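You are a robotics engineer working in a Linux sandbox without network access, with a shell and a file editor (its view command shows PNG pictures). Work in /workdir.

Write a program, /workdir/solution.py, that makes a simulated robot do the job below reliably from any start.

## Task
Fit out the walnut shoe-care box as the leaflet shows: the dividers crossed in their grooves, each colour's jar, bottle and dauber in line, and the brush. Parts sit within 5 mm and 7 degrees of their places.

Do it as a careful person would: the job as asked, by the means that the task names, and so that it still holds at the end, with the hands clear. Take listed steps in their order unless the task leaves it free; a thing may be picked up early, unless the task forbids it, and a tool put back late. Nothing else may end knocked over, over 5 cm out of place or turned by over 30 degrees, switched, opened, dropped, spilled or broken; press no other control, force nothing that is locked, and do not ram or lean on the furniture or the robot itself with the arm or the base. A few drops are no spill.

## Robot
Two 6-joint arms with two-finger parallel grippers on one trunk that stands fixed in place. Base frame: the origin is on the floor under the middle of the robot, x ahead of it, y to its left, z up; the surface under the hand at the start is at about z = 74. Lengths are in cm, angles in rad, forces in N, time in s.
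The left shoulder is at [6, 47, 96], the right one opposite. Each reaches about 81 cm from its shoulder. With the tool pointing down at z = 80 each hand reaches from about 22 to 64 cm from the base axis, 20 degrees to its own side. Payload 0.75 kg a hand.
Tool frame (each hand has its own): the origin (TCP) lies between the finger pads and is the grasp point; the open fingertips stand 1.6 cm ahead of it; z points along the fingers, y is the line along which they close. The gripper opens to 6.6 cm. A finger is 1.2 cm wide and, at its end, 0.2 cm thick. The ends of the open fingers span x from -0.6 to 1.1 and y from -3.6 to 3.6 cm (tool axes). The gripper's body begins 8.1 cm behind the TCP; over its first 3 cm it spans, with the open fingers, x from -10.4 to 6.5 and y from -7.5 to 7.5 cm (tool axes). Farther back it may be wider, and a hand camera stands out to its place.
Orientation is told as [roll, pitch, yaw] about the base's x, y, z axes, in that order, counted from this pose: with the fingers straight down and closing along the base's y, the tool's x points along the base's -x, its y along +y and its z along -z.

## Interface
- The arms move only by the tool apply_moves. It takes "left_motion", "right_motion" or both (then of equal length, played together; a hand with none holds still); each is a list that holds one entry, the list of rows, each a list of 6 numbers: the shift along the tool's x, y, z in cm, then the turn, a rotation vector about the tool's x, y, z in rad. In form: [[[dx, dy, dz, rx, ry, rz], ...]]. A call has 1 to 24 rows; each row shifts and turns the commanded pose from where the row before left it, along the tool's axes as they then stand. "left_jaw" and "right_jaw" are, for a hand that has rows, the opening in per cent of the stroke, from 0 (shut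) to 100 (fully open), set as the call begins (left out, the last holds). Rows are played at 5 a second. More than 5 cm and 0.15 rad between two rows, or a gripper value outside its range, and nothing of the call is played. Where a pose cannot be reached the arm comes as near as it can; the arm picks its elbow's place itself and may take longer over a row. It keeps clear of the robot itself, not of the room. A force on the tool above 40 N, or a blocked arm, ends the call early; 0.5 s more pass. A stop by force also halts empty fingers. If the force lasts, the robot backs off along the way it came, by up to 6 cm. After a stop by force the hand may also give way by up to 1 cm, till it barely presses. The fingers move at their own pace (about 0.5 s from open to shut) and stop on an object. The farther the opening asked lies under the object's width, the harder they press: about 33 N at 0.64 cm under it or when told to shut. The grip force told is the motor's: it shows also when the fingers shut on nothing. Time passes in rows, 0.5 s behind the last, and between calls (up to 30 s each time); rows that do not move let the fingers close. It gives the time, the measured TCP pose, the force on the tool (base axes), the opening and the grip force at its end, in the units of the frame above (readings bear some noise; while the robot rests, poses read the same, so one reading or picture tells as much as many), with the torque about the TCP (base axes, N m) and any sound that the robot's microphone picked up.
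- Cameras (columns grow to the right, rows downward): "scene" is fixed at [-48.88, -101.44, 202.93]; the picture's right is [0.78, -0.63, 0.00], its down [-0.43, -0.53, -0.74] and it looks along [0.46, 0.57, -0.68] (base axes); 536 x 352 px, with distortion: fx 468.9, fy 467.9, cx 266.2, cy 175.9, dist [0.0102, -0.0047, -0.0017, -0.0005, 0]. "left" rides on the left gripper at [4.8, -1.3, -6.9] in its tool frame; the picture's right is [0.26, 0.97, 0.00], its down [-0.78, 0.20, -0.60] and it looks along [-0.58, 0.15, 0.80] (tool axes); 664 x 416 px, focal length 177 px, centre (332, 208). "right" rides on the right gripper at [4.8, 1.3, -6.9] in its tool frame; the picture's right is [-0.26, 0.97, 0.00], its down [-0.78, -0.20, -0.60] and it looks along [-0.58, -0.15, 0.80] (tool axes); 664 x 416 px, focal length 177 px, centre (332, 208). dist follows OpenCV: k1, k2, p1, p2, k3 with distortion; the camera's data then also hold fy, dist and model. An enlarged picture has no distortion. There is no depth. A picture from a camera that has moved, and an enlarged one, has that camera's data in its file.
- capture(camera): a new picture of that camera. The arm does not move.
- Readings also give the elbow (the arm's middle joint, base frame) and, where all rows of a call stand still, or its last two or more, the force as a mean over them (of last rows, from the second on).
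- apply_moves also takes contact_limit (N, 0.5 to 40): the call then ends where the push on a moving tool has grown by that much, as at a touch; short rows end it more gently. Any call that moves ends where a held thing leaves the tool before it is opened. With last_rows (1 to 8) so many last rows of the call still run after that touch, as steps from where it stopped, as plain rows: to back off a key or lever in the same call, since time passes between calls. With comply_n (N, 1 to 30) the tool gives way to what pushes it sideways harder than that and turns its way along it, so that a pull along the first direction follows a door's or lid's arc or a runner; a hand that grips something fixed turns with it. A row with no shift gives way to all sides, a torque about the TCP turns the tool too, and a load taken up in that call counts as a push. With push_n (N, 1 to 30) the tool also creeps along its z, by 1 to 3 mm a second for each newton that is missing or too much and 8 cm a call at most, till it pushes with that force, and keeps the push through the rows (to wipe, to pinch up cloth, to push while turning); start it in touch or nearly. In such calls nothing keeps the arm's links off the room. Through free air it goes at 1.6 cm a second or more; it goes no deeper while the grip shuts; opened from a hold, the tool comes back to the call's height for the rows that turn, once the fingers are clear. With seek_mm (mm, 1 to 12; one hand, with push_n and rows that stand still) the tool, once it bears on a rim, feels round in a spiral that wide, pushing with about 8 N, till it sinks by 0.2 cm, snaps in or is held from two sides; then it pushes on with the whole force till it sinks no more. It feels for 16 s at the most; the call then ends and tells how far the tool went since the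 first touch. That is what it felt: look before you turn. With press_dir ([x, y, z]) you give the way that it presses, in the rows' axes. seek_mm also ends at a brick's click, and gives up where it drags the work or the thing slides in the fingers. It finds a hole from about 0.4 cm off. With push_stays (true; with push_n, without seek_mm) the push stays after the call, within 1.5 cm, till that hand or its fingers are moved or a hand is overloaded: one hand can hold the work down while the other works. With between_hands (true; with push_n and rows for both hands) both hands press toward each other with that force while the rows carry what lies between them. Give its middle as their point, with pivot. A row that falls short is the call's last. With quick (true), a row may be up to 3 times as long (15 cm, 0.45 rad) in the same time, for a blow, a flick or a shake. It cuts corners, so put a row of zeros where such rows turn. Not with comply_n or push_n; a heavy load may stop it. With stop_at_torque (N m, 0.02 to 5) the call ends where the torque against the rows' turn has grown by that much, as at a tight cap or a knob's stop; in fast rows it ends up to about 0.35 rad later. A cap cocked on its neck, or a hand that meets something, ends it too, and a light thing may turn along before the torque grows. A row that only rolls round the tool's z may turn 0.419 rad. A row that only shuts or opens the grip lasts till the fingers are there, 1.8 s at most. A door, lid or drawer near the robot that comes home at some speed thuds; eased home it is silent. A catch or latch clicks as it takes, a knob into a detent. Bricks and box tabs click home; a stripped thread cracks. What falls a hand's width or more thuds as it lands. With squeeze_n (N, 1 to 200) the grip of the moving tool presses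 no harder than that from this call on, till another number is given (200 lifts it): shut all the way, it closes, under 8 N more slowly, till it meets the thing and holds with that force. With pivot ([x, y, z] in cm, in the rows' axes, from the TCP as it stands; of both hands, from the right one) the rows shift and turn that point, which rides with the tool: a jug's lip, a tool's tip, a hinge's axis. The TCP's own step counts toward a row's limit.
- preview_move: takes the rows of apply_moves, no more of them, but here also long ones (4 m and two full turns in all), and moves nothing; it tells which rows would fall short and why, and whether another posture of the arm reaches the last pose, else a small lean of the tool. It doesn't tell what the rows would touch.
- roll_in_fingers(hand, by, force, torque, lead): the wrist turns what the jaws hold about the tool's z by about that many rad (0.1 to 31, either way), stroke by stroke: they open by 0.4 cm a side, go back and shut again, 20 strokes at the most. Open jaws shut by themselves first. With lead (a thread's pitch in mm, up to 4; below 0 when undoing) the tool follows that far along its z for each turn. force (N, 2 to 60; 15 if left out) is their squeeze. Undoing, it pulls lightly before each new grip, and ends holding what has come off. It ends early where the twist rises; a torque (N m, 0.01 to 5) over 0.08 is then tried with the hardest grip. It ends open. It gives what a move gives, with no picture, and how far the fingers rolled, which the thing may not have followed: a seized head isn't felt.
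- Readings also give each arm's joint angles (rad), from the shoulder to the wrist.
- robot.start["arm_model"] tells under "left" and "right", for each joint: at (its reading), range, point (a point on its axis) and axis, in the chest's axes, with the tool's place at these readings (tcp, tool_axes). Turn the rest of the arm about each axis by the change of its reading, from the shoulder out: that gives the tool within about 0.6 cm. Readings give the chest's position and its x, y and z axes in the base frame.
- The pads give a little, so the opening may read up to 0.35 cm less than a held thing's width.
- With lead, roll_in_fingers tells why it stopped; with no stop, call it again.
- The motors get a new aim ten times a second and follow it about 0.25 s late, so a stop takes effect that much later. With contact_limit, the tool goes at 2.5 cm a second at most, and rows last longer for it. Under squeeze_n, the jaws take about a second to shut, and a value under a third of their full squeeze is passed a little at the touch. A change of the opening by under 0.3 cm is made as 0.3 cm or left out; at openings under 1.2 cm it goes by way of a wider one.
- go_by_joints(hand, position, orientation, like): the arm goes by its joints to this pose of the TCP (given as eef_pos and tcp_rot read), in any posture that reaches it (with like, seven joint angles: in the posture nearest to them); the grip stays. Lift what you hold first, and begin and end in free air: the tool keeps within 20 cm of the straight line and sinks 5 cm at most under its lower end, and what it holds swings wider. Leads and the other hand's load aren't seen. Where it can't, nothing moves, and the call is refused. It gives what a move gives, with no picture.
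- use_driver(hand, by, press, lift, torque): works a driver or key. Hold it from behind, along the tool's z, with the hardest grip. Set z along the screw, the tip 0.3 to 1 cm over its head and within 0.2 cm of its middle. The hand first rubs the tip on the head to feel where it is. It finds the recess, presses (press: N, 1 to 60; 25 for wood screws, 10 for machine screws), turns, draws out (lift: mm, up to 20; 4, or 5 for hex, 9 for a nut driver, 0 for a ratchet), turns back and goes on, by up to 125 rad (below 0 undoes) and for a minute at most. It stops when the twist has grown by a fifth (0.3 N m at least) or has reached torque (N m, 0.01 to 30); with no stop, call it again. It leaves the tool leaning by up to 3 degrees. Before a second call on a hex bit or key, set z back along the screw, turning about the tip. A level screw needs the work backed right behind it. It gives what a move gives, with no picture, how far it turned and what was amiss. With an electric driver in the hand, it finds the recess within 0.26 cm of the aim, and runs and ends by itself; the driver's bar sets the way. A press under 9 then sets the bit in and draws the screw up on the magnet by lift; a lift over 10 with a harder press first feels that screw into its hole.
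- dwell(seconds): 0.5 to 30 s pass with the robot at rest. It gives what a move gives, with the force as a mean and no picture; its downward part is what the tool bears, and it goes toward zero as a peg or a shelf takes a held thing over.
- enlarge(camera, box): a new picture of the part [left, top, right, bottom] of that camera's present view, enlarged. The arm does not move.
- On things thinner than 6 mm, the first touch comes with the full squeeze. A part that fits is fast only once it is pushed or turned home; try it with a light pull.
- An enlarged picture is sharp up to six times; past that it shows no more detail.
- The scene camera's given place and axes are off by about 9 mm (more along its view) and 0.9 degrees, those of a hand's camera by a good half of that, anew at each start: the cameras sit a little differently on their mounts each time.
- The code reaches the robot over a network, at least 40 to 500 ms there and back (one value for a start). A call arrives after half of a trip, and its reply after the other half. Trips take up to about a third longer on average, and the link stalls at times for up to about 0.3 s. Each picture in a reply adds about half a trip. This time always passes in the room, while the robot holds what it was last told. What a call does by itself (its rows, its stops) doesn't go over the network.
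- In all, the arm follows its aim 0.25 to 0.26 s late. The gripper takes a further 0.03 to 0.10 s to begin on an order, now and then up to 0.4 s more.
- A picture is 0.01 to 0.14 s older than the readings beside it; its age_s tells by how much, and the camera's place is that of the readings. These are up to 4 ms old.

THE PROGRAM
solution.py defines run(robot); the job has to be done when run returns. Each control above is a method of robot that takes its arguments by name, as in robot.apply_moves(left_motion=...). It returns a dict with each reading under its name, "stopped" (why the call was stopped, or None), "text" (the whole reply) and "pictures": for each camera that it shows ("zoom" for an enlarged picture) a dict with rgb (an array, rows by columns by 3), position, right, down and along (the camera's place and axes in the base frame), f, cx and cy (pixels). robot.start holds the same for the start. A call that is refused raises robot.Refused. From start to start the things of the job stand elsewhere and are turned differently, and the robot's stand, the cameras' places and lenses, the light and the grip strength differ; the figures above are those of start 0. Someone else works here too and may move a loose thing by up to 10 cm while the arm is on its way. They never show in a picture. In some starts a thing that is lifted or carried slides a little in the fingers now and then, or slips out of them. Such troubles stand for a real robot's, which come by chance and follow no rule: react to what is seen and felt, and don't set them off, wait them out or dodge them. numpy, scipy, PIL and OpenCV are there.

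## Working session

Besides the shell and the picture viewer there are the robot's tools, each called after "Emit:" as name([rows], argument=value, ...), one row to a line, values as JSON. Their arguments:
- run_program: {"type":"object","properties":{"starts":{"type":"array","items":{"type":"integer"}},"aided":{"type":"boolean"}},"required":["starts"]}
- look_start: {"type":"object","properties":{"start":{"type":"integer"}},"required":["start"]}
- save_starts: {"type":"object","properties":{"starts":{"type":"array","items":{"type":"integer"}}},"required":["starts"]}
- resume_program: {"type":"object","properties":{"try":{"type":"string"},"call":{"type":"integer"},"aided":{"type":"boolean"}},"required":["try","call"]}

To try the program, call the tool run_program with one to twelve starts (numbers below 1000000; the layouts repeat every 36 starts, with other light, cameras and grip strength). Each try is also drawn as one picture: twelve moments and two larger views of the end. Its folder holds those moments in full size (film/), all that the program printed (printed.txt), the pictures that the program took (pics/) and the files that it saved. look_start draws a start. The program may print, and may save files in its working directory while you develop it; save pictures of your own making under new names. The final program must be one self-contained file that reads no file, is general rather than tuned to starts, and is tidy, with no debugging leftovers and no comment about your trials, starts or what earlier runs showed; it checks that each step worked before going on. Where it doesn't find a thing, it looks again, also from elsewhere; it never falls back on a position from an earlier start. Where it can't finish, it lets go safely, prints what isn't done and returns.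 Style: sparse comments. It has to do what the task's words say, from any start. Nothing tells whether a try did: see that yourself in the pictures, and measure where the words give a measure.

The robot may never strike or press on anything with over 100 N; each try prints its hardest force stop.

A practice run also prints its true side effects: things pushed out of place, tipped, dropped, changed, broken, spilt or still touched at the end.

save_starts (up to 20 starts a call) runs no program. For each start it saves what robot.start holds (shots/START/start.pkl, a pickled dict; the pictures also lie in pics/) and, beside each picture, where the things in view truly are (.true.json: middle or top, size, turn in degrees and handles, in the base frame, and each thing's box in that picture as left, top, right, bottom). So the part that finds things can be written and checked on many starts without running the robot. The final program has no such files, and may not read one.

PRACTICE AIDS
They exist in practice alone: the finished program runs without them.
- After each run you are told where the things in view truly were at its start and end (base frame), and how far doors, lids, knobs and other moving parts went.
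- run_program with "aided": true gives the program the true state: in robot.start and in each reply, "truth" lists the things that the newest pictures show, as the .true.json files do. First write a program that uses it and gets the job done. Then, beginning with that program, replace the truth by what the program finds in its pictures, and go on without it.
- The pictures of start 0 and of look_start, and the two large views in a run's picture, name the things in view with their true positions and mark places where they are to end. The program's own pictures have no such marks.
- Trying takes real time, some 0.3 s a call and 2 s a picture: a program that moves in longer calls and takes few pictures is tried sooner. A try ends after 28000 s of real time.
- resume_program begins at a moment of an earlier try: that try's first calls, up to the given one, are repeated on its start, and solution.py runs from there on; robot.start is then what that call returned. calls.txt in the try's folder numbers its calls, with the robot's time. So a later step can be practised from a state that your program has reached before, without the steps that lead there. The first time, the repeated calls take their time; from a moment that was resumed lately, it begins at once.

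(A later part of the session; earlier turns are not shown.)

View /workdir/view/a.png

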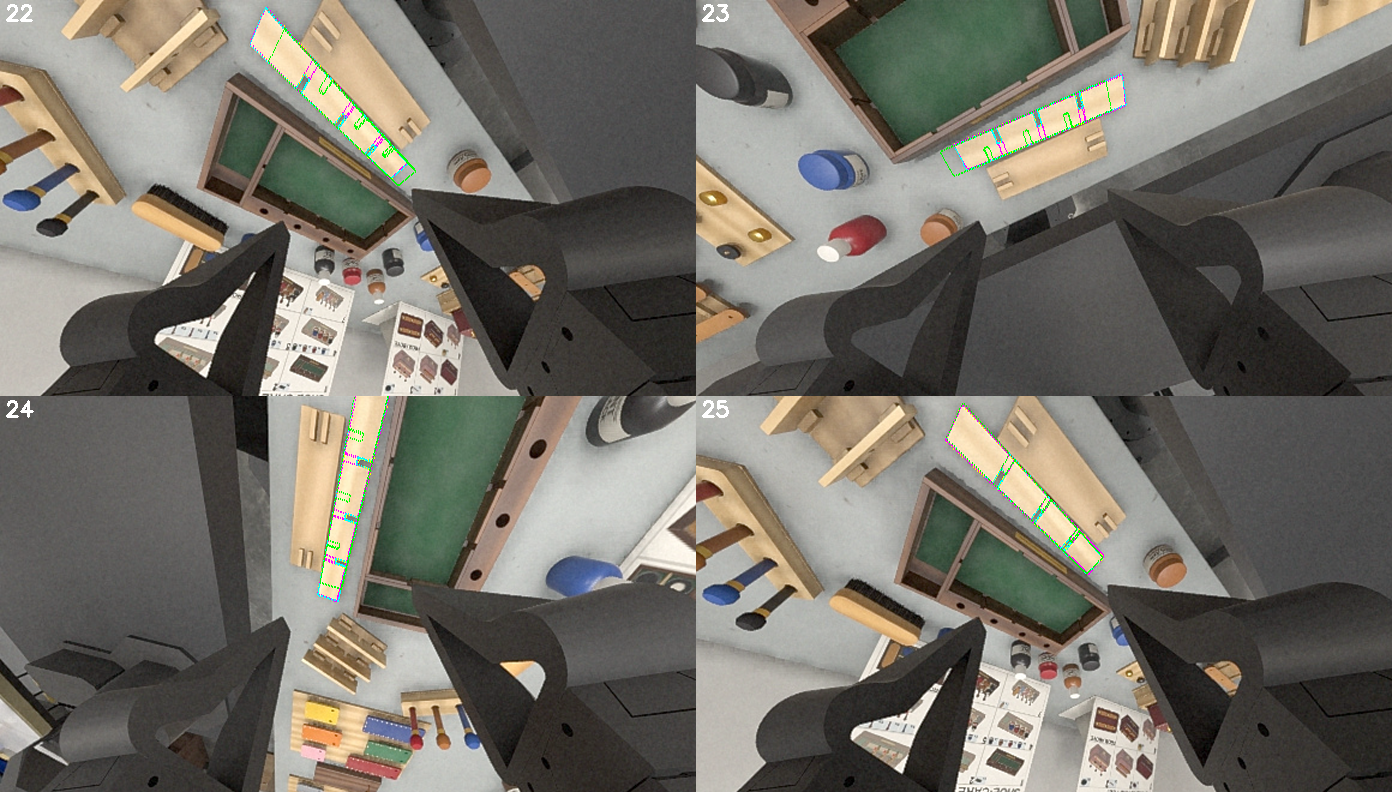

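```bash
cd /workdir && wc -l src/*.py && cat src/a_geometry.py src/b_shapes.py src/c_vision.py
```

```text
  107 src/a_geometry.py
  260 src/b_shapes.py
  219 src/c_vision.py
  258 src/d_arm.py
  305 src/e_world.py
  300 src/f_bench.py
  204 src/g_plan.py
  319 src/h_job.py
 1972 total
"""Fits out the shoe-care box: dividers, jars, bottles, daubers, brush. Lengths in cm."""
import collections
import functools
import itertools
import math

import cv2
import numpy as np
from scipy.spatial.transform import Rotation

TABLE = 74.0
UP = np.array([0.0, 0.0, 1.0])
DOWN_TOOL = np.diag([-1.0, 1.0, -1.0])
HANDS = ("left", "right")
RNG = np.random.default_rng(0)


# ---------------------------------------------------------------- geometry

def unit(v):
    v = np.asarray(v, float)
    return v / np.maximum(np.linalg.norm(v, axis=-1, keepdims=True), 1e-12)


def turn(w):
    return Rotation.from_rotvec(w).as_matrix()


def turn_of(R):
    return Rotation.from_matrix(R).as_rotvec()


def pose(p=(0, 0, 0), R=None):
    T = np.eye(4)
    T[:3, 3] = p
    if R is not None:
        T[:3, :3] = R
    return T


def planar(x, y, z, yaw):
    return pose((x, y, z), turn([0, 0, yaw]))


def inv(T):
    out = np.zeros_like(T)
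    Rt = np.swapaxes(T[..., :3, :3], -1, -2)
    out[..., :3, :3] = Rt
    out[..., :3, 3] = -(Rt @ T[..., :3, 3:])[..., 0]
    out[..., 3, 3] = 1
    return out


def carry(T, X):
    return np.asarray(X, float) @ np.swapaxes(T[..., :3, :3], -1, -2) + (T[..., None, :3, 3] if T.ndim > 2 else T[:3, 3])


def shifted(T, d):
    out = T.copy()
    out[..., :3, 3] += d
    return out


def backed(T, d):
    return T @ pose((0, 0, -d))


def about(point, w, shift=(0, 0, 0)):
    R = turn(w)
    return pose(np.asarray(point) - R @ point + shift, R)


def gap(A, B):
    """Shift and turn, in base axes, that lead from pose A to pose B."""
    return np.r_[B[:3, 3] - A[:3, 3], turn_of(B[:3, :3] @ A[:3, :3].T)]


def between(A, B, t):
    d = gap(A, B) * t
    return pose(A[:3, 3] + d[:3], turn(d[3:]) @ A[:3, :3])


def heading(v):
    return math.atan2(v[1], v[0])


def tool_pose(p, azimuth, lean=0.0, roll=0.0):
    return pose(p, turn([0, 0, azimuth]) @ turn([0, -lean, 0]) @ DOWN_TOOL @ turn([0, 0, roll]))


class Freedom:
    """Small motions about a centre that a pose is unsure by: shift and turn, one standard deviation a column."""

    def __init__(self, centre, basis):
        self.centre, self.basis = np.asarray(centre, float), basis

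    def motion(self, a):
        d = self.basis @ a
        return about(self.centre, d[3:], d[:3])

    def flow(self, X):
        return np.cross(self.basis[3:].T[None], (X - self.centre)[:, None]) + self.basis[:3].T[None]


def loose(centre, shifts, turns, axes=np.eye(3)):
    sizes = np.r_[np.broadcast_to(shifts, 3), np.broadcast_to(turns, 3)]
    return Freedom(centre, (np.kron(np.eye(2), axes) * sizes)[:, sizes > 0])


# ---------------------------------------------------------------- shapes

COLOURS = ("black", "brown", "red", "blue")
MATERIALS = ("walnut", "felt", "pine", "beech", "white", "finger") + COLOURS + tuple(c + " labelled" for c in COLOURS)


class Shape:
    """Sampled edges for the fitting, and blocks and cylinders for hiding and for clearance."""

    def __init__(self):
        self.rows, self.cones = [], []
        self.blocks, self.cylinders = [], []
        self.table = None

    def bounds(self):
        solids = self.blocks + [((-r, -r, z0), (r, r, z1)) for r, z0, z1 in self.cylinders]
        return np.array([np.min(solids, (0, 1)), np.max(solids, (0, 1))])

    def centre(self):
        return self.bounds.mean(0)

    def extent(self):
        return self.bounds[1] - self.centre

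    def edge(self, P, Q, na, nb, material, step=0.35, concave=False):
        P, Q, na, nb = np.array(P, float), np.array(Q, float), unit(na), unit(nb)
        n = max(1, round(np.linalg.norm(Q - P) / step))
        sign = 1 if concave else -1
        sa, sb = sign * unit(nb - na * (na @ nb)), sign * unit(na - nb * (na @ nb))
        for t in (np.arange(n) + 0.5) / n:
            self.rows.append(np.r_[P + t * (Q - P), na, nb, sa, sb, MATERIALS.index(material)])

    def rim(self, outline, level, normal, material, axes=np.eye(3), step=0.35):
        """Edges between a flat face and its walls; the solid lies left of the outline."""
        for P, Q in zip(outline, outline[1:] + outline[:1]):
            out = np.array([Q[1] - P[1], P[0] - Q[0], 0])
            self.edge(axes @ (*P, level), axes @ (*Q, level), axes @ (0, 0, normal), axes @ out, material, step)

    def corners(self, outline, lo, hi, material, axes=np.eye(3), step=0.35):
        for O, P, Q in zip(outline[-1:] + outline[:-1], outline, outline[1:] + outline[:1]):
            na, nb = np.array([P[1] - O[1], O[0] - P[0], 0]), np.array([Q[1] - P[1], P[0] - Q[0], 0])
            if np.cross(na, nb)[2] > 0:
                self.edge(axes @ (*P, lo), axes @ (*P, hi), axes @ na, axes @ nb, material, step)

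    def lathe(self, profile, materials):
        """A turned body from (radius, height) points, listed from the foot to the top."""
        flat = [unit([z1 - z0, r0 - r1]) for (r0, z0), (r1, z1) in zip(profile, profile[1:])]
        for i, material in enumerate(materials):
            (r0, z0), (r1, z1) = profile[i:i + 2]
            if material is None:
                continue
            if abs(z1 - z0) > 0.25:
                self.cones.append((r0, z0, r1, z1, MATERIALS.index(material)))
            if i and flat[i - 1][0] * flat[i][1] - flat[i - 1][1] * flat[i][0] > 0.1:
                for a in np.linspace(0, 2 * np.pi, int(12 + 14 * r0), endpoint=False):
                    e = np.array([math.cos(a), math.sin(a), 0])
                    na, nb = (e * n[0] + UP * n[1] for n in flat[i - 1:i + 1])
                    self.edge(e * r0 + UP * z0, e * r0 + UP * z0, na, nb, material)

    def edges(self, eye, up):
        """Points, tangents, inward directions and materials of the edges that show from the eye."""
        if self.table is None:
            self.table = np.array(self.rows)
        X, na, nb, sa, sb = (self.table[:, i:i + 3] for i in range(0, 15, 3))
        sight = unit(eye - X)
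        fa, fb = (na * sight).sum(1) > 0.02, (nb * sight).sum(1) > 0.02
        lit = (na - nb) @ up
        use_a = fa & (~fb | (lit > 0.55))
        use_b = fb & (~fa | (lit < -0.55))
        keep = use_a | use_b
        inward = np.where(use_a[:, None], sa, sb)
        parts = [np.c_[X, unit(np.cross(na, nb)), inward, self.table[:, 15]][keep]]
        reach, facing = max(math.hypot(eye[0], eye[1]), 1e-6), heading(eye)
        for r0, z0, r1, z1, material in self.cones:
            slope = (r1 - r0) / (z1 - z0)
            cos = (r0 + slope * (eye[2] - z0)) / reach
            if abs(cos) >= 1:
                continue
            n = max(2, round((z1 - z0) / 0.25))
            z = z0 + (z1 - z0) * (np.arange(n) + 0.5) / n
            for a in (facing + math.acos(cos), facing - math.acos(cos)):
                e = np.array([math.cos(a), math.sin(a), 0])
                rest = np.tile(np.r_[unit(e * slope + UP), -e, material], (n, 1))
                parts.append(np.c_[np.outer(r0 + slope * (z - z0), e) + np.outer(z, UP), rest])
        E = np.concatenate(parts)
        return E[~self.hides(E[:, :3], eye, -0.03)]

    def hides(self, X, eye, grow=0.0):
        d = eye - X
        d = np.where(np.abs(d) < 1e-9, 1e-9, d)
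        hidden = np.zeros(len(X), bool)
        for lo, hi in self.blocks:
            t0, t1 = (np.subtract(lo, grow) - X) / d, (np.add(hi, grow) - X) / d
            near, far = np.minimum(t0, t1).max(1), np.maximum(t0, t1).min(1)
            hidden |= (near < far) & (far > 0) & (near < 1)
        for r, z0, z1 in self.cylinders:
            a, b = (d[:, :2] ** 2).sum(1), (d[:, :2] * X[:, :2]).sum(1)
            root = np.sqrt(np.maximum(b * b - a * ((X[:, :2] ** 2).sum(1) - (r + grow) ** 2), 0))
            t0, t1 = (z0 - grow - X[:, 2]) / d[:, 2], (z1 + grow - X[:, 2]) / d[:, 2]
            near = np.maximum((-b - root) / a, np.minimum(t0, t1))
            far = np.minimum((-b + root) / a, np.maximum(t0, t1))
            hidden |= (near < far) & (far > 0) & (near < 1)
        return hidden

    def distance(self, X):
        best = np.full(X.shape[:-1], 99.0)
        for lo, hi in self.blocks:
            d = np.maximum(np.subtract(lo, X), X - hi)
            best = np.minimum(best, np.linalg.norm(np.maximum(d, 0), axis=-1) + np.minimum(d.max(-1), 0))
        if self.cylinders:
            radius = np.hypot(X[..., 0], X[..., 1])
            for r, z0, z1 in self.cylinders:
                a, b = radius - r, np.maximum(z0 - X[..., 2], X[..., 2] - z1)
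                best = np.minimum(best, np.hypot(np.maximum(a, 0), np.maximum(b, 0)) + np.minimum(np.maximum(a, b), 0))
        return best


def rectangle(x0, x1, y0, y1):
    return [(x0, y0), (x1, y0), (x1, y1), (x0, y1)]


# The box's frame: x towards the rail with the holes, y away from the brush bay, z from the table.
RIM, FLOOR = 4.4, 1.0
COLUMNS = (11.45, 5.65, -0.15, -5.95)
GROOVES = (8.55, 2.75, -3.05)
CROSS = (-1.1, 2.75)
JAR_ROW, BOTTLE_ROW, HOLE_ROW, BAY = -4.0, 1.8, 6.2, -11.85


def box_shape():
    s = Shape()
    outer, bay = rectangle(-7.6, 7.6, -15.05, 15.05), rectangle(-7.0, 7.0, -14.25, -9.45)
    g, x = 0.36, CROSS[0]
    well = [(-6.6, -8.55), (x - g, -8.55), (x - g, -8.95), (x + g, -8.95), (x + g, -8.55), (4.4, -8.55)]
    for y in GROOVES[::-1]:
        well += [(4.4, y - g), (4.8, y - g), (4.8, y + g), (4.4, y + g)]
    well += [(4.4, 14.05), (x + g, 14.05), (x + g, 14.45), (x - g, 14.45), (x - g, 14.05), (-6.6, 14.05)]
    for y in GROOVES:
        well += [(-6.6, y + g), (-7.0, y + g), (-7.0, y - g), (-6.6, y - g)]
    holes = [[(HOLE_ROW + 0.66 * math.cos(a), y - 0.66 * math.sin(a)) for a in np.arange(16) * np.pi / 8] for y in COLUMNS]
    for outline in [outer, well[::-1], bay[::-1]] + holes:
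        s.rim(outline, RIM, 1, "walnut", step=0.3)
    s.corners(outer, 1.0, RIM, "walnut")
    for outline in (rectangle(-6.6, 4.4, -8.55, 14.05), rectangle(-7.0, 4.4, -14.25, -9.45)):
        for P, Q in zip(outline, outline[1:] + outline[:1]):
            s.edge((*P, 1.06), (*Q, 1.06), UP, (P[1] - Q[1], Q[0] - P[0], 0), "felt", 0.4, concave=True)
    s.blocks = [((-7.6, -15.05, 0), (7.6, 15.05, FLOOR)), ((-7.6, -15.05, 0), (7.6, -14.25, RIM)),
                ((-7.6, -15.05, 0), (-7.0, 15.05, RIM)), ((7.0, -15.05, 0), (7.6, 15.05, RIM)),
                ((-7.0, 14.45, 0), (7.0, 15.05, RIM)), ((-7.0, -9.45, 0), (7.0, -8.95, RIM)),
                ((4.8, -9.0, 0), (7.0, 14.5, RIM))]
    for y in COLUMNS:
        s.blocks += [((-7.0, y - 2.54, 0), (-6.6, y + 2.54, RIM)), ((4.4, y - 2.54, 0), (4.8, y + 2.54, RIM))]
    for x in (JAR_ROW, BOTTLE_ROW):
        s.blocks += [((x - 2.54, 14.05, 0), (x + 2.54, 14.45, RIM)), ((x - 2.54, -8.95, 0), (x + 2.54, -8.55, RIM))]
    return s


def divider_shape(long):
    s = Shape()
    half = 11.65 if long else 5.85
    outline = [(-half, 0)]
    if not long:
        outline += [(-0.36, 0), (-0.36, 1.75), (0.36, 1.75), (0.36, 0)]
    outline += [(half, 0), (half, 3.4)]
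    if long:
        for x in (5.8, 0, -5.8):
            outline += [(x + 0.36, 3.4), (x + 0.36, 1.65), (x - 0.36, 1.65), (x - 0.36, 3.4)]
    outline += [(-half, 3.4)]
    axes = np.array([[1.0, 0, 0], [0, 0, -1], [0, 1, 0]])
    s.rim(outline, 0.3, 1, "pine", axes, 0.25)
    s.rim(outline, -0.3, -1, "pine", axes, 0.25)
    s.corners(outline, -0.3, 0.3, "pine", axes, 0.1)
    if long:
        s.blocks = [((-half, -0.3, 0), (half, 0.3, 1.65))]
        s.blocks += [((a, -0.3, 0), (b, 0.3, 3.4)) for a, b in ((-half, -6.16), (-5.44, -0.36), (0.36, 5.44), (6.16, half))]
    else:
        s.blocks = [((-half, -0.3, 1.75), (half, 0.3, 3.4)), ((-half, -0.3, 0), (-0.36, 0.3, 3.4)), ((0.36, -0.3, 0), (half, 0.3, 3.4))]
    return s


def jar_shape(colour):
    s = Shape()
    s.lathe([(0, 0), (2.1, 0), (2.3, 0.25), (2.3, 3.35), (2.05, 3.7), (2.05, 5.3), (0, 5.3)],
            [colour + " labelled"] * 3 + [colour] * 3)
    s.cylinders = [(2.28, 0.2, 3.35), (2.04, 0, 5.3)]
    return s


def bottle_shape(colour):
    s = Shape()
    s.lathe([(0, 0), (2.05, 0), (2.25, 0.25), (2.25, 5.0), (1.75, 5.85), (1.15, 6.35), (1.15, 8.4), (0, 8.4)],
            [colour + " labelled"] * 3 + [colour] * 2 + ["white"] * 2)
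    s.cylinders = [(2.23, 0.2, 5.0), (1.73, 0, 5.85), (1.14, 0, 8.4)]
    return s


def dauber_shape(colour):
    s = Shape()
    s.lathe([(0, 0), (0.55, 0), (0.55, 7.3), (0.62, 8.1), (1.08, 8.9), (1.08, 9.7), (0.7, 10.4), (0, 10.4)],
            [colour, colour, None, colour, colour, colour, colour])
    s.cylinders = [(0.54, 0, 10.4), (1.06, 8.9, 9.7), (0.69, 8.3, 10.4)]
    return s


def brush_shape():
    s = Shape()
    outline = [(cx + 1.4 * math.cos(a), cy + 1.4 * math.sin(a))
               for k, (cx, cy) in enumerate(((5.0, 0.55), (-5.0, 0.55), (-5.0, -0.55), (5.0, -0.55)))
               for a in (k + np.arange(4) / 3) * np.pi / 2]
    s.rim(outline, 4.9, 1, "beech")
    s.rim(outline, 3.1, -1, "beech")
    s.corners(outline, 3.1, 4.9, "beech")
    s.blocks = [((-5.0, -1.94, 3.1), (5.0, 1.94, 4.9)), ((-6.38, -0.55, 3.1), (6.38, 0.55, 4.9)), ((-5.9, -1.5, 0), (5.9, 1.5, 4.9))]
    return s


# The fingers' middle lies beside the TCP by PAD along the tool's x; their ends are TIP ahead of it.
PAD, TIP = 0.25, 1.6


def finger_shape(side, opening):
    s = Shape()
    ring = [[np.array([PAD + x, side * (opening / 2 + y), TIP - d]) for x, y in
             ((0.5 + 0.227 * d, 0.02 + 0.088 * d), (0.5 + 0.227 * d, 0.1 + 0.389 * d),
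              (-0.5 - 0.326 * d, 0.1 + 0.389 * d), (-0.5 - 0.326 * d, 0.02 + 0.088 * d))] for d in (0, 3)]
    normals = [unit(side * np.cross(ring[1][i] - ring[0][i], ring[0][(i + 1) % 4] - ring[0][i])) for i in range(4)]
    for i in range(4):
        s.edge(ring[0][i], ring[1][i], normals[i - 1], normals[i], "finger", 0.15)
        s.edge(ring[0][i], ring[0][(i + 1) % 4], normals[i], UP, "finger", 0.06)
    return s


def finger_hull(side, opening):
    points = [(PAD + sx * w, side * (opening / 2 + y), z) for sx in (-1, 1)
              for w, ys, z in ((0.6, (-0.07, 0.2), TIP + 0.08), (2.3, (0.3, 2.75), -3.5), (2.5, (0.3, 3.3), -5.0)) for y in ys]
    return np.array(points + [(1.0, side * (opening / 2 + 9), -6.0), (-3.0, side * (opening / 2 + 0.3), -8.0)])


def gripper_shape():
    s = Shape()
    s.blocks = [((-10.4, -7.5, -28), (6.8, 7.5, -6)), ((-2.3, -5, -6), (2.6, 5, -2)), ((-1.4, -2.8, -2), (1.7, 2.8, TIP))]
    return s


def gripper_balls(side, opening):
    """Rows of x, y, z and radius in the tool's frame."""
    balls = [(4.9, -1.3 * side, -7.9, 1.9), (3.5, -1.0 * side, -10.0, 1.6), (-5, 0, -10.8, 2.8), (-8, 0, -10.8, 2.8),
             (0, 0, -9.6, 2.6), (0, 0, -14, 4), (0, 0, -19, 4), (-5, 0, -15, 3)]
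    for sign in (1, -1):
        balls += [(0, sign * (opening / 2 + 2.6), -6, 2.3), (0, sign * 5.2, -9.6, 2.6)]
        for d in (0.05, 0.8, 1.7, 2.8, 4.0, 5.2):
            r = 0.05 + 0.15 * d
            for x in np.linspace(r - 0.5 - 0.326 * d, 0.5 + 0.227 * d - r, 2 if d < 1 else 3):
                balls.append((PAD + x, sign * (opening / 2 + 0.06 + 0.239 * d), TIP - d, r))
    return np.array(balls)


# ---------------------------------------------------------------- pictures and fitting

TABLE_COLOUR = np.array([135.0, 145.0, 152.0])
# Shades of each material beside a table of the colour above, the first two as lit from the top, and the leeway of their hue.
SHADES = {
    "walnut": ([(116, 94, 85), (90, 72, 64), (60, 46, 38), (37, 29, 21), (27, 20, 12)], 0.075),
    "felt": ([(45, 71, 56), (36, 58, 45), (24, 42, 31)], 0.08),
    "pine": ([(235, 219, 185), (195, 177, 143), (132, 113, 85), (100, 82, 57), (78, 61, 39)], 0.055),
    "beech": ([(217, 175, 117), (184, 145, 94), (129, 98, 60), (85, 62, 36)], 0.055),
    "red": ([(157, 64, 72), (142, 47, 55), (110, 35, 40), (78, 20, 22), (80, 38, 33), (58, 28, 30)], 0.1),
    "brown": ([(154, 107, 81), (140, 89, 57), (112, 70, 42), (78, 48, 26), (55, 40, 30)], 0.07),
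    "blue": ([(72, 96, 170), (53, 77, 149), (38, 57, 112), (24, 37, 74), (42, 44, 62)], 0.09),
    "black": ([(68, 72, 78), (51, 52, 56), (30, 31, 32), (15, 13, 12), (38, 33, 26)], 0.06),
    "white": ([(241, 252, 261), (210, 222, 230), (155, 158, 161), (120, 121, 121)], 0.045),
    "label": ([(160, 160, 157), (126, 125, 121), (98, 96, 92)], 0.03),
    "table": ([(140, 150, 157), (118, 127, 133), (92, 98, 102)], 0.04),
    "finger": ([(38, 39, 41), (20, 21, 22), (8, 8, 8)], 0.12),
}


def hue_space(rgb):
    c = np.log(np.asarray(rgb, np.float32) + 20)
    return np.stack([c[..., 0] - c[..., 1], c[..., 2] - c[..., 1], c.mean(-1)], -1)


HUE_LOW, HUE_STEP, HUE_BINS = np.float32([-0.9, -0.9, 3.0]), np.float32([0.0125, 0.0125, 0.07]), (170, 140, 42)


@functools.lru_cache(None)
def palette(material):
    """How much each bin of the hue space looks like a material, from 0 to 255."""
    if material.endswith(" labelled"):
        return np.maximum(palette(material.split()[0]), palette("label"))
    shades, leeway = SHADES[material.split()[0]]
    shades, range_ = (shades[:2], 0.16) if material.endswith(" top") else (shades, 0.22)
    axes = np.ix_(*[low + step * np.arange(n) for low, step, n in zip(HUE_LOW, HUE_STEP, HUE_BINS)])
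    distances = (sum(np.float32((axis - s) / w) ** 2 for axis, s, w in zip(axes, shade, (leeway, leeway, range_))) for shade in hue_space(shades))
    return np.uint8(255.5 / (1 + (functools.reduce(np.minimum, distances) / 4) ** 2)).ravel()


def sample(image, uv):
    uv = np.ascontiguousarray(uv, np.float32)
    flat = uv.reshape(-1, 2)
    padded = np.zeros((-(-len(flat) // 512) * 512, 2), np.float32)
    padded[:len(flat)] = flat
    out = cv2.remap(image, padded.reshape(-1, 512, 2), None, cv2.INTER_LINEAR, borderMode=cv2.BORDER_CONSTANT)
    return out.reshape(-1, *image.shape[2:])[:len(flat)].reshape(uv.shape[:-1] + image.shape[2:])


def table_colour(rgb, free, leeway):
    """The commonest greyish colour of a picture."""
    pixels = cv2.blur(rgb, (3, 3))[::3, ::3][free[::3, ::3] > 0]
    d = hue_space(pixels) - hue_space(TABLE_COLOUR)
    fair = (np.abs(d[:, :2]).max(1) < leeway) & (np.abs(d[:, 2]) < 0.5)
    if fair.sum() < 300:
        return None
    pixels, d = pixels[fair], d[fair] / (0.025, 0.025, 0.15)
    seeds = d[::max(1, len(d) // 150)]
    weights = np.exp(-0.5 * ((d[None, ::4] - seeds[:, None]) ** 2).sum(-1))
    best = weights[weights.sum(1).argmax()]
    return best @ pixels[::4] / best.sum()


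class View:
    """A picture, colour-balanced, with the camera's pose and the parts that the fingers leave free."""

    def __init__(self, picture, camera, gain, covers=()):
        self.camera, self.f = camera, picture["f"]
        self.centre = np.array([picture["cx"], picture["cy"]]) - 0.5
        rgb = picture["rgb"][:int(self.centre[1] + 0.85 * self.f) + 3]
        self.rgb = cv2.GaussianBlur(rgb.astype(np.float32), (0, 0), 0.6) * np.float32(gain)
        self.free = np.zeros(rgb.shape[:2], np.uint8)
        self.free[3:-3, 3:-3] = 255
        for points in covers:
            local = self.local(points)
            local[:, 2] = np.maximum(local[:, 2], 0.3)
            hull = cv2.convexHull((self.centre + self.f * local[:, :2] / local[:, 2:]).astype(np.int32))
            cv2.fillConvexPoly(self.free, hull, 0)

    @property
    def eye(self):
        return self.camera[:3, 3]

    def local(self, X):
        return (X - self.eye) @ self.camera[:3, :3]

    def project(self, X):
        c = self.local(X)
        return np.where(c[..., 2:] > 0.5, self.centre + self.f * c[..., :2] / np.maximum(c[..., 2:], 0.5), -1e4)

    def sees(self, X):
        return sample(self.free, self.project(X)) > 252

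    def bins(self):
        bins = np.rint((hue_space(self.rgb) - HUE_LOW) / HUE_STEP).astype(np.int32)
        return np.ravel_multi_index(np.moveaxis(bins, -1, 0), HUE_BINS, mode="clip").astype(np.int32)

    def likeness(self, material):
        return palette(material).take(self.bins)


class Edges:
    """The model's edges in one view, with the picture's evidence along each edge point's normal."""

    def __init__(self, view, shape, T, freedom, reach, blockers, most):
        E = shape.edges(carry(inv(T), view.eye), T[2, :3])
        X = carry(T, E[:, :3])
        keep = view.sees(X)
        for other, where in blockers:
            back = inv(where)
            keep &= ~other.hides(carry(back, X), carry(back, view.eye), -0.02)
        keep = np.flatnonzero(keep)
        keep = keep[np.linspace(0, len(keep) - 1, min(most, len(keep))).astype(int)]
        E, X = E[keep], X[keep]
        self.count = len(X)
        if not self.count:
            return
        uv = view.project(X)
        along = unit(view.project(X + 0.01 * E[:, 3:6] @ T[:3, :3].T) - uv)
        normal = along[:, ::-1] * (1, -1)
        inward = view.project(X + 0.01 * E[:, 6:9] @ T[:3, :3].T) - uv
        normal *= np.where((normal * inward).sum(1) > 0, -1, 1)[:, None]
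        moved = view.project(X[:, None] + 0.01 * freedom.flow(X))
        self.slope = ((moved - uv[:, None]) * normal[:, None]).sum(-1) / 0.01
        self.pixel = view.local(X)[:, 2] / view.f
        self.runs = E[:, 3:5] ** 2
        half = int(np.clip(reach * np.percentile(np.linalg.norm(self.slope, axis=1), 90), 4, 90)) + 3
        self.offsets = np.arange(-half, half + 1.0)
        line = uv[:, None] + normal[:, None] * self.offsets[:, None]
        profile = sum(sample(view.rgb, line + along[:, None] * k) for k in (-1.2, 0, 1.2)) / 3
        step = np.linalg.norm(np.roll(profile, -1, 1) - np.roll(profile, 1, 1), axis=2)
        before, after = np.roll(step, 1, 1), np.roll(step, -1, 1)
        peak = (step > before) & (step >= after) & (np.roll(sample(view.free, line), -1, 1) > 252)
        peak[:, :2] = peak[:, -2:] = False
        self.exact = self.offsets + 0.5 * (before - after) / np.minimum(before - 2 * step + after, -1e-6) * peak
        contrast = (step / (profile.mean(2) + 35)) ** 2
        inside = np.zeros_like(step)
        for m in np.unique(E[:, 9]).astype(int):
            rows = E[:, 9] == m
            inside[rows] = sample(view.likeness(MATERIALS[m]), line[rows]) / 255
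        inner, outer = np.maximum(np.roll(inside, 1, 1), np.roll(inside, 2, 1)), np.roll(inside, -2, 1)
        self.weight = peak * contrast / (contrast + 0.015) * inner * (1 - 0.3 * outer)

    def votes(self, blur):
        spread = np.exp(-0.5 * (np.arange(-int(3 * blur) - 1, int(3 * blur) + 2) / blur) ** 2)
        return np.minimum(cv2.filter2D(self.weight.astype(np.float32), -1, spread[None], borderType=cv2.BORDER_CONSTANT),
                          cv2.dilate(self.weight.astype(np.float32), np.ones((1, 2 * int(2 * blur) + 3))))

    def match(self, a, width):
        d = self.exact - (self.slope @ a)[:, None]
        fit = self.weight * np.exp(-0.5 * (d / width) ** 2)
        k = np.arange(self.count), fit.argmax(1)
        return d[k], fit[k]


class Fit:
    """The score is the share of the edges that were found; weakest is that of those along x or those along y."""

    def __init__(self, motion, information, matches=np.zeros(0), runs=np.zeros((0, 2))):
        self.motion, self.information, self.count = motion, information, len(matches)
        self.score = matches.sum() / max(self.count, 1)
        self.weakest = ((matches @ runs + 10 * self.score) / (runs.sum(0) + 10)).min()


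def search(sets, size, samples=1500):
    """Coarse alignment: a shrinking cloud of trial motions votes on the edge evidence."""
    cloud = RNG.normal(size=(samples, size)) * 1.1
    total = sum(e.count for e in sets)
    for _ in range(7):
        spread = np.linalg.cholesky(np.cov(cloud.T).reshape(size, size) + 1e-8 * np.eye(size))
        score = -0.004 * (cloud ** 2).sum(1)
        for e in sets:
            blur = max(0.9, 0.22 * np.median(np.linalg.norm(e.slope @ spread, axis=1)))
            at = np.clip(np.rint(cloud @ e.slope.T - e.offsets[0]).astype(int), 0, len(e.offsets) - 1)
            score += e.votes(blur)[np.arange(e.count), at].sum(1) / total
        elite = cloud[np.argsort(-score)[:samples // 25]]
        jitter = np.linalg.cholesky(np.cov(elite.T).reshape(size, size) + 1e-8 * np.eye(size))
        cloud = elite[RNG.integers(len(elite), size=samples)] + 0.5 * RNG.normal(size=(samples, size)) @ jitter.T
        cloud[0] = elite[0]
    return cloud[0]


def fit(sights, freedom, blockers=(), coarse=True):
    """Moves the shapes in sights, a list of (view, shape, pose), as one body onto the pictures' edges."""
    size = freedom.basis.shape[1]
    a = np.zeros(size)

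    def gather(reach, most):
        D = freedom.motion(a)
        here = Freedom(carry(D, freedom.centre), freedom.basis)
        sets = [Edges(view, shape, D @ T, here, reach, blockers, most) for view, shape, T in sights]
        return [e for e in sets if e.count]

    for reach in ((3.0, 1.0) if coarse else ()):
        sets = gather(reach, max(60, 260 // len(sights)))
        if sum(e.count for e in sets) < 8:
            return Fit(np.eye(4), np.eye(size))
        for e in sets:
            e.slope *= reach / 3
        a = a + search(sets, size) * reach / 3
    for widths in ((2.5, 2.0, 1.5, 1.5), (1.5, 1.2, 1.0, 1.0)):
        sets = gather(0.3, 900)
        if sum(e.count for e in sets) < 8:
            return Fit(np.eye(4), np.eye(size))
        step = np.zeros(size)
        for width in widths:
            H, g, matches = np.eye(size), -(a + step), []
            for e in sets:
                d, w = e.match(step, width * np.maximum(1, 0.035 / e.pixel)[:, None])
                matches.append(w)
                w = w / (1.0 + (0.05 / e.pixel) ** 2)
                H += e.slope.T @ (e.slope * w[:, None])
                g += e.slope.T @ (w * d)
            step = step + np.linalg.solve(H, g)
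        a = a + step
    return Fit(freedom.motion(a), H, np.concatenate(matches), np.concatenate([e.runs for e in sets]))
```

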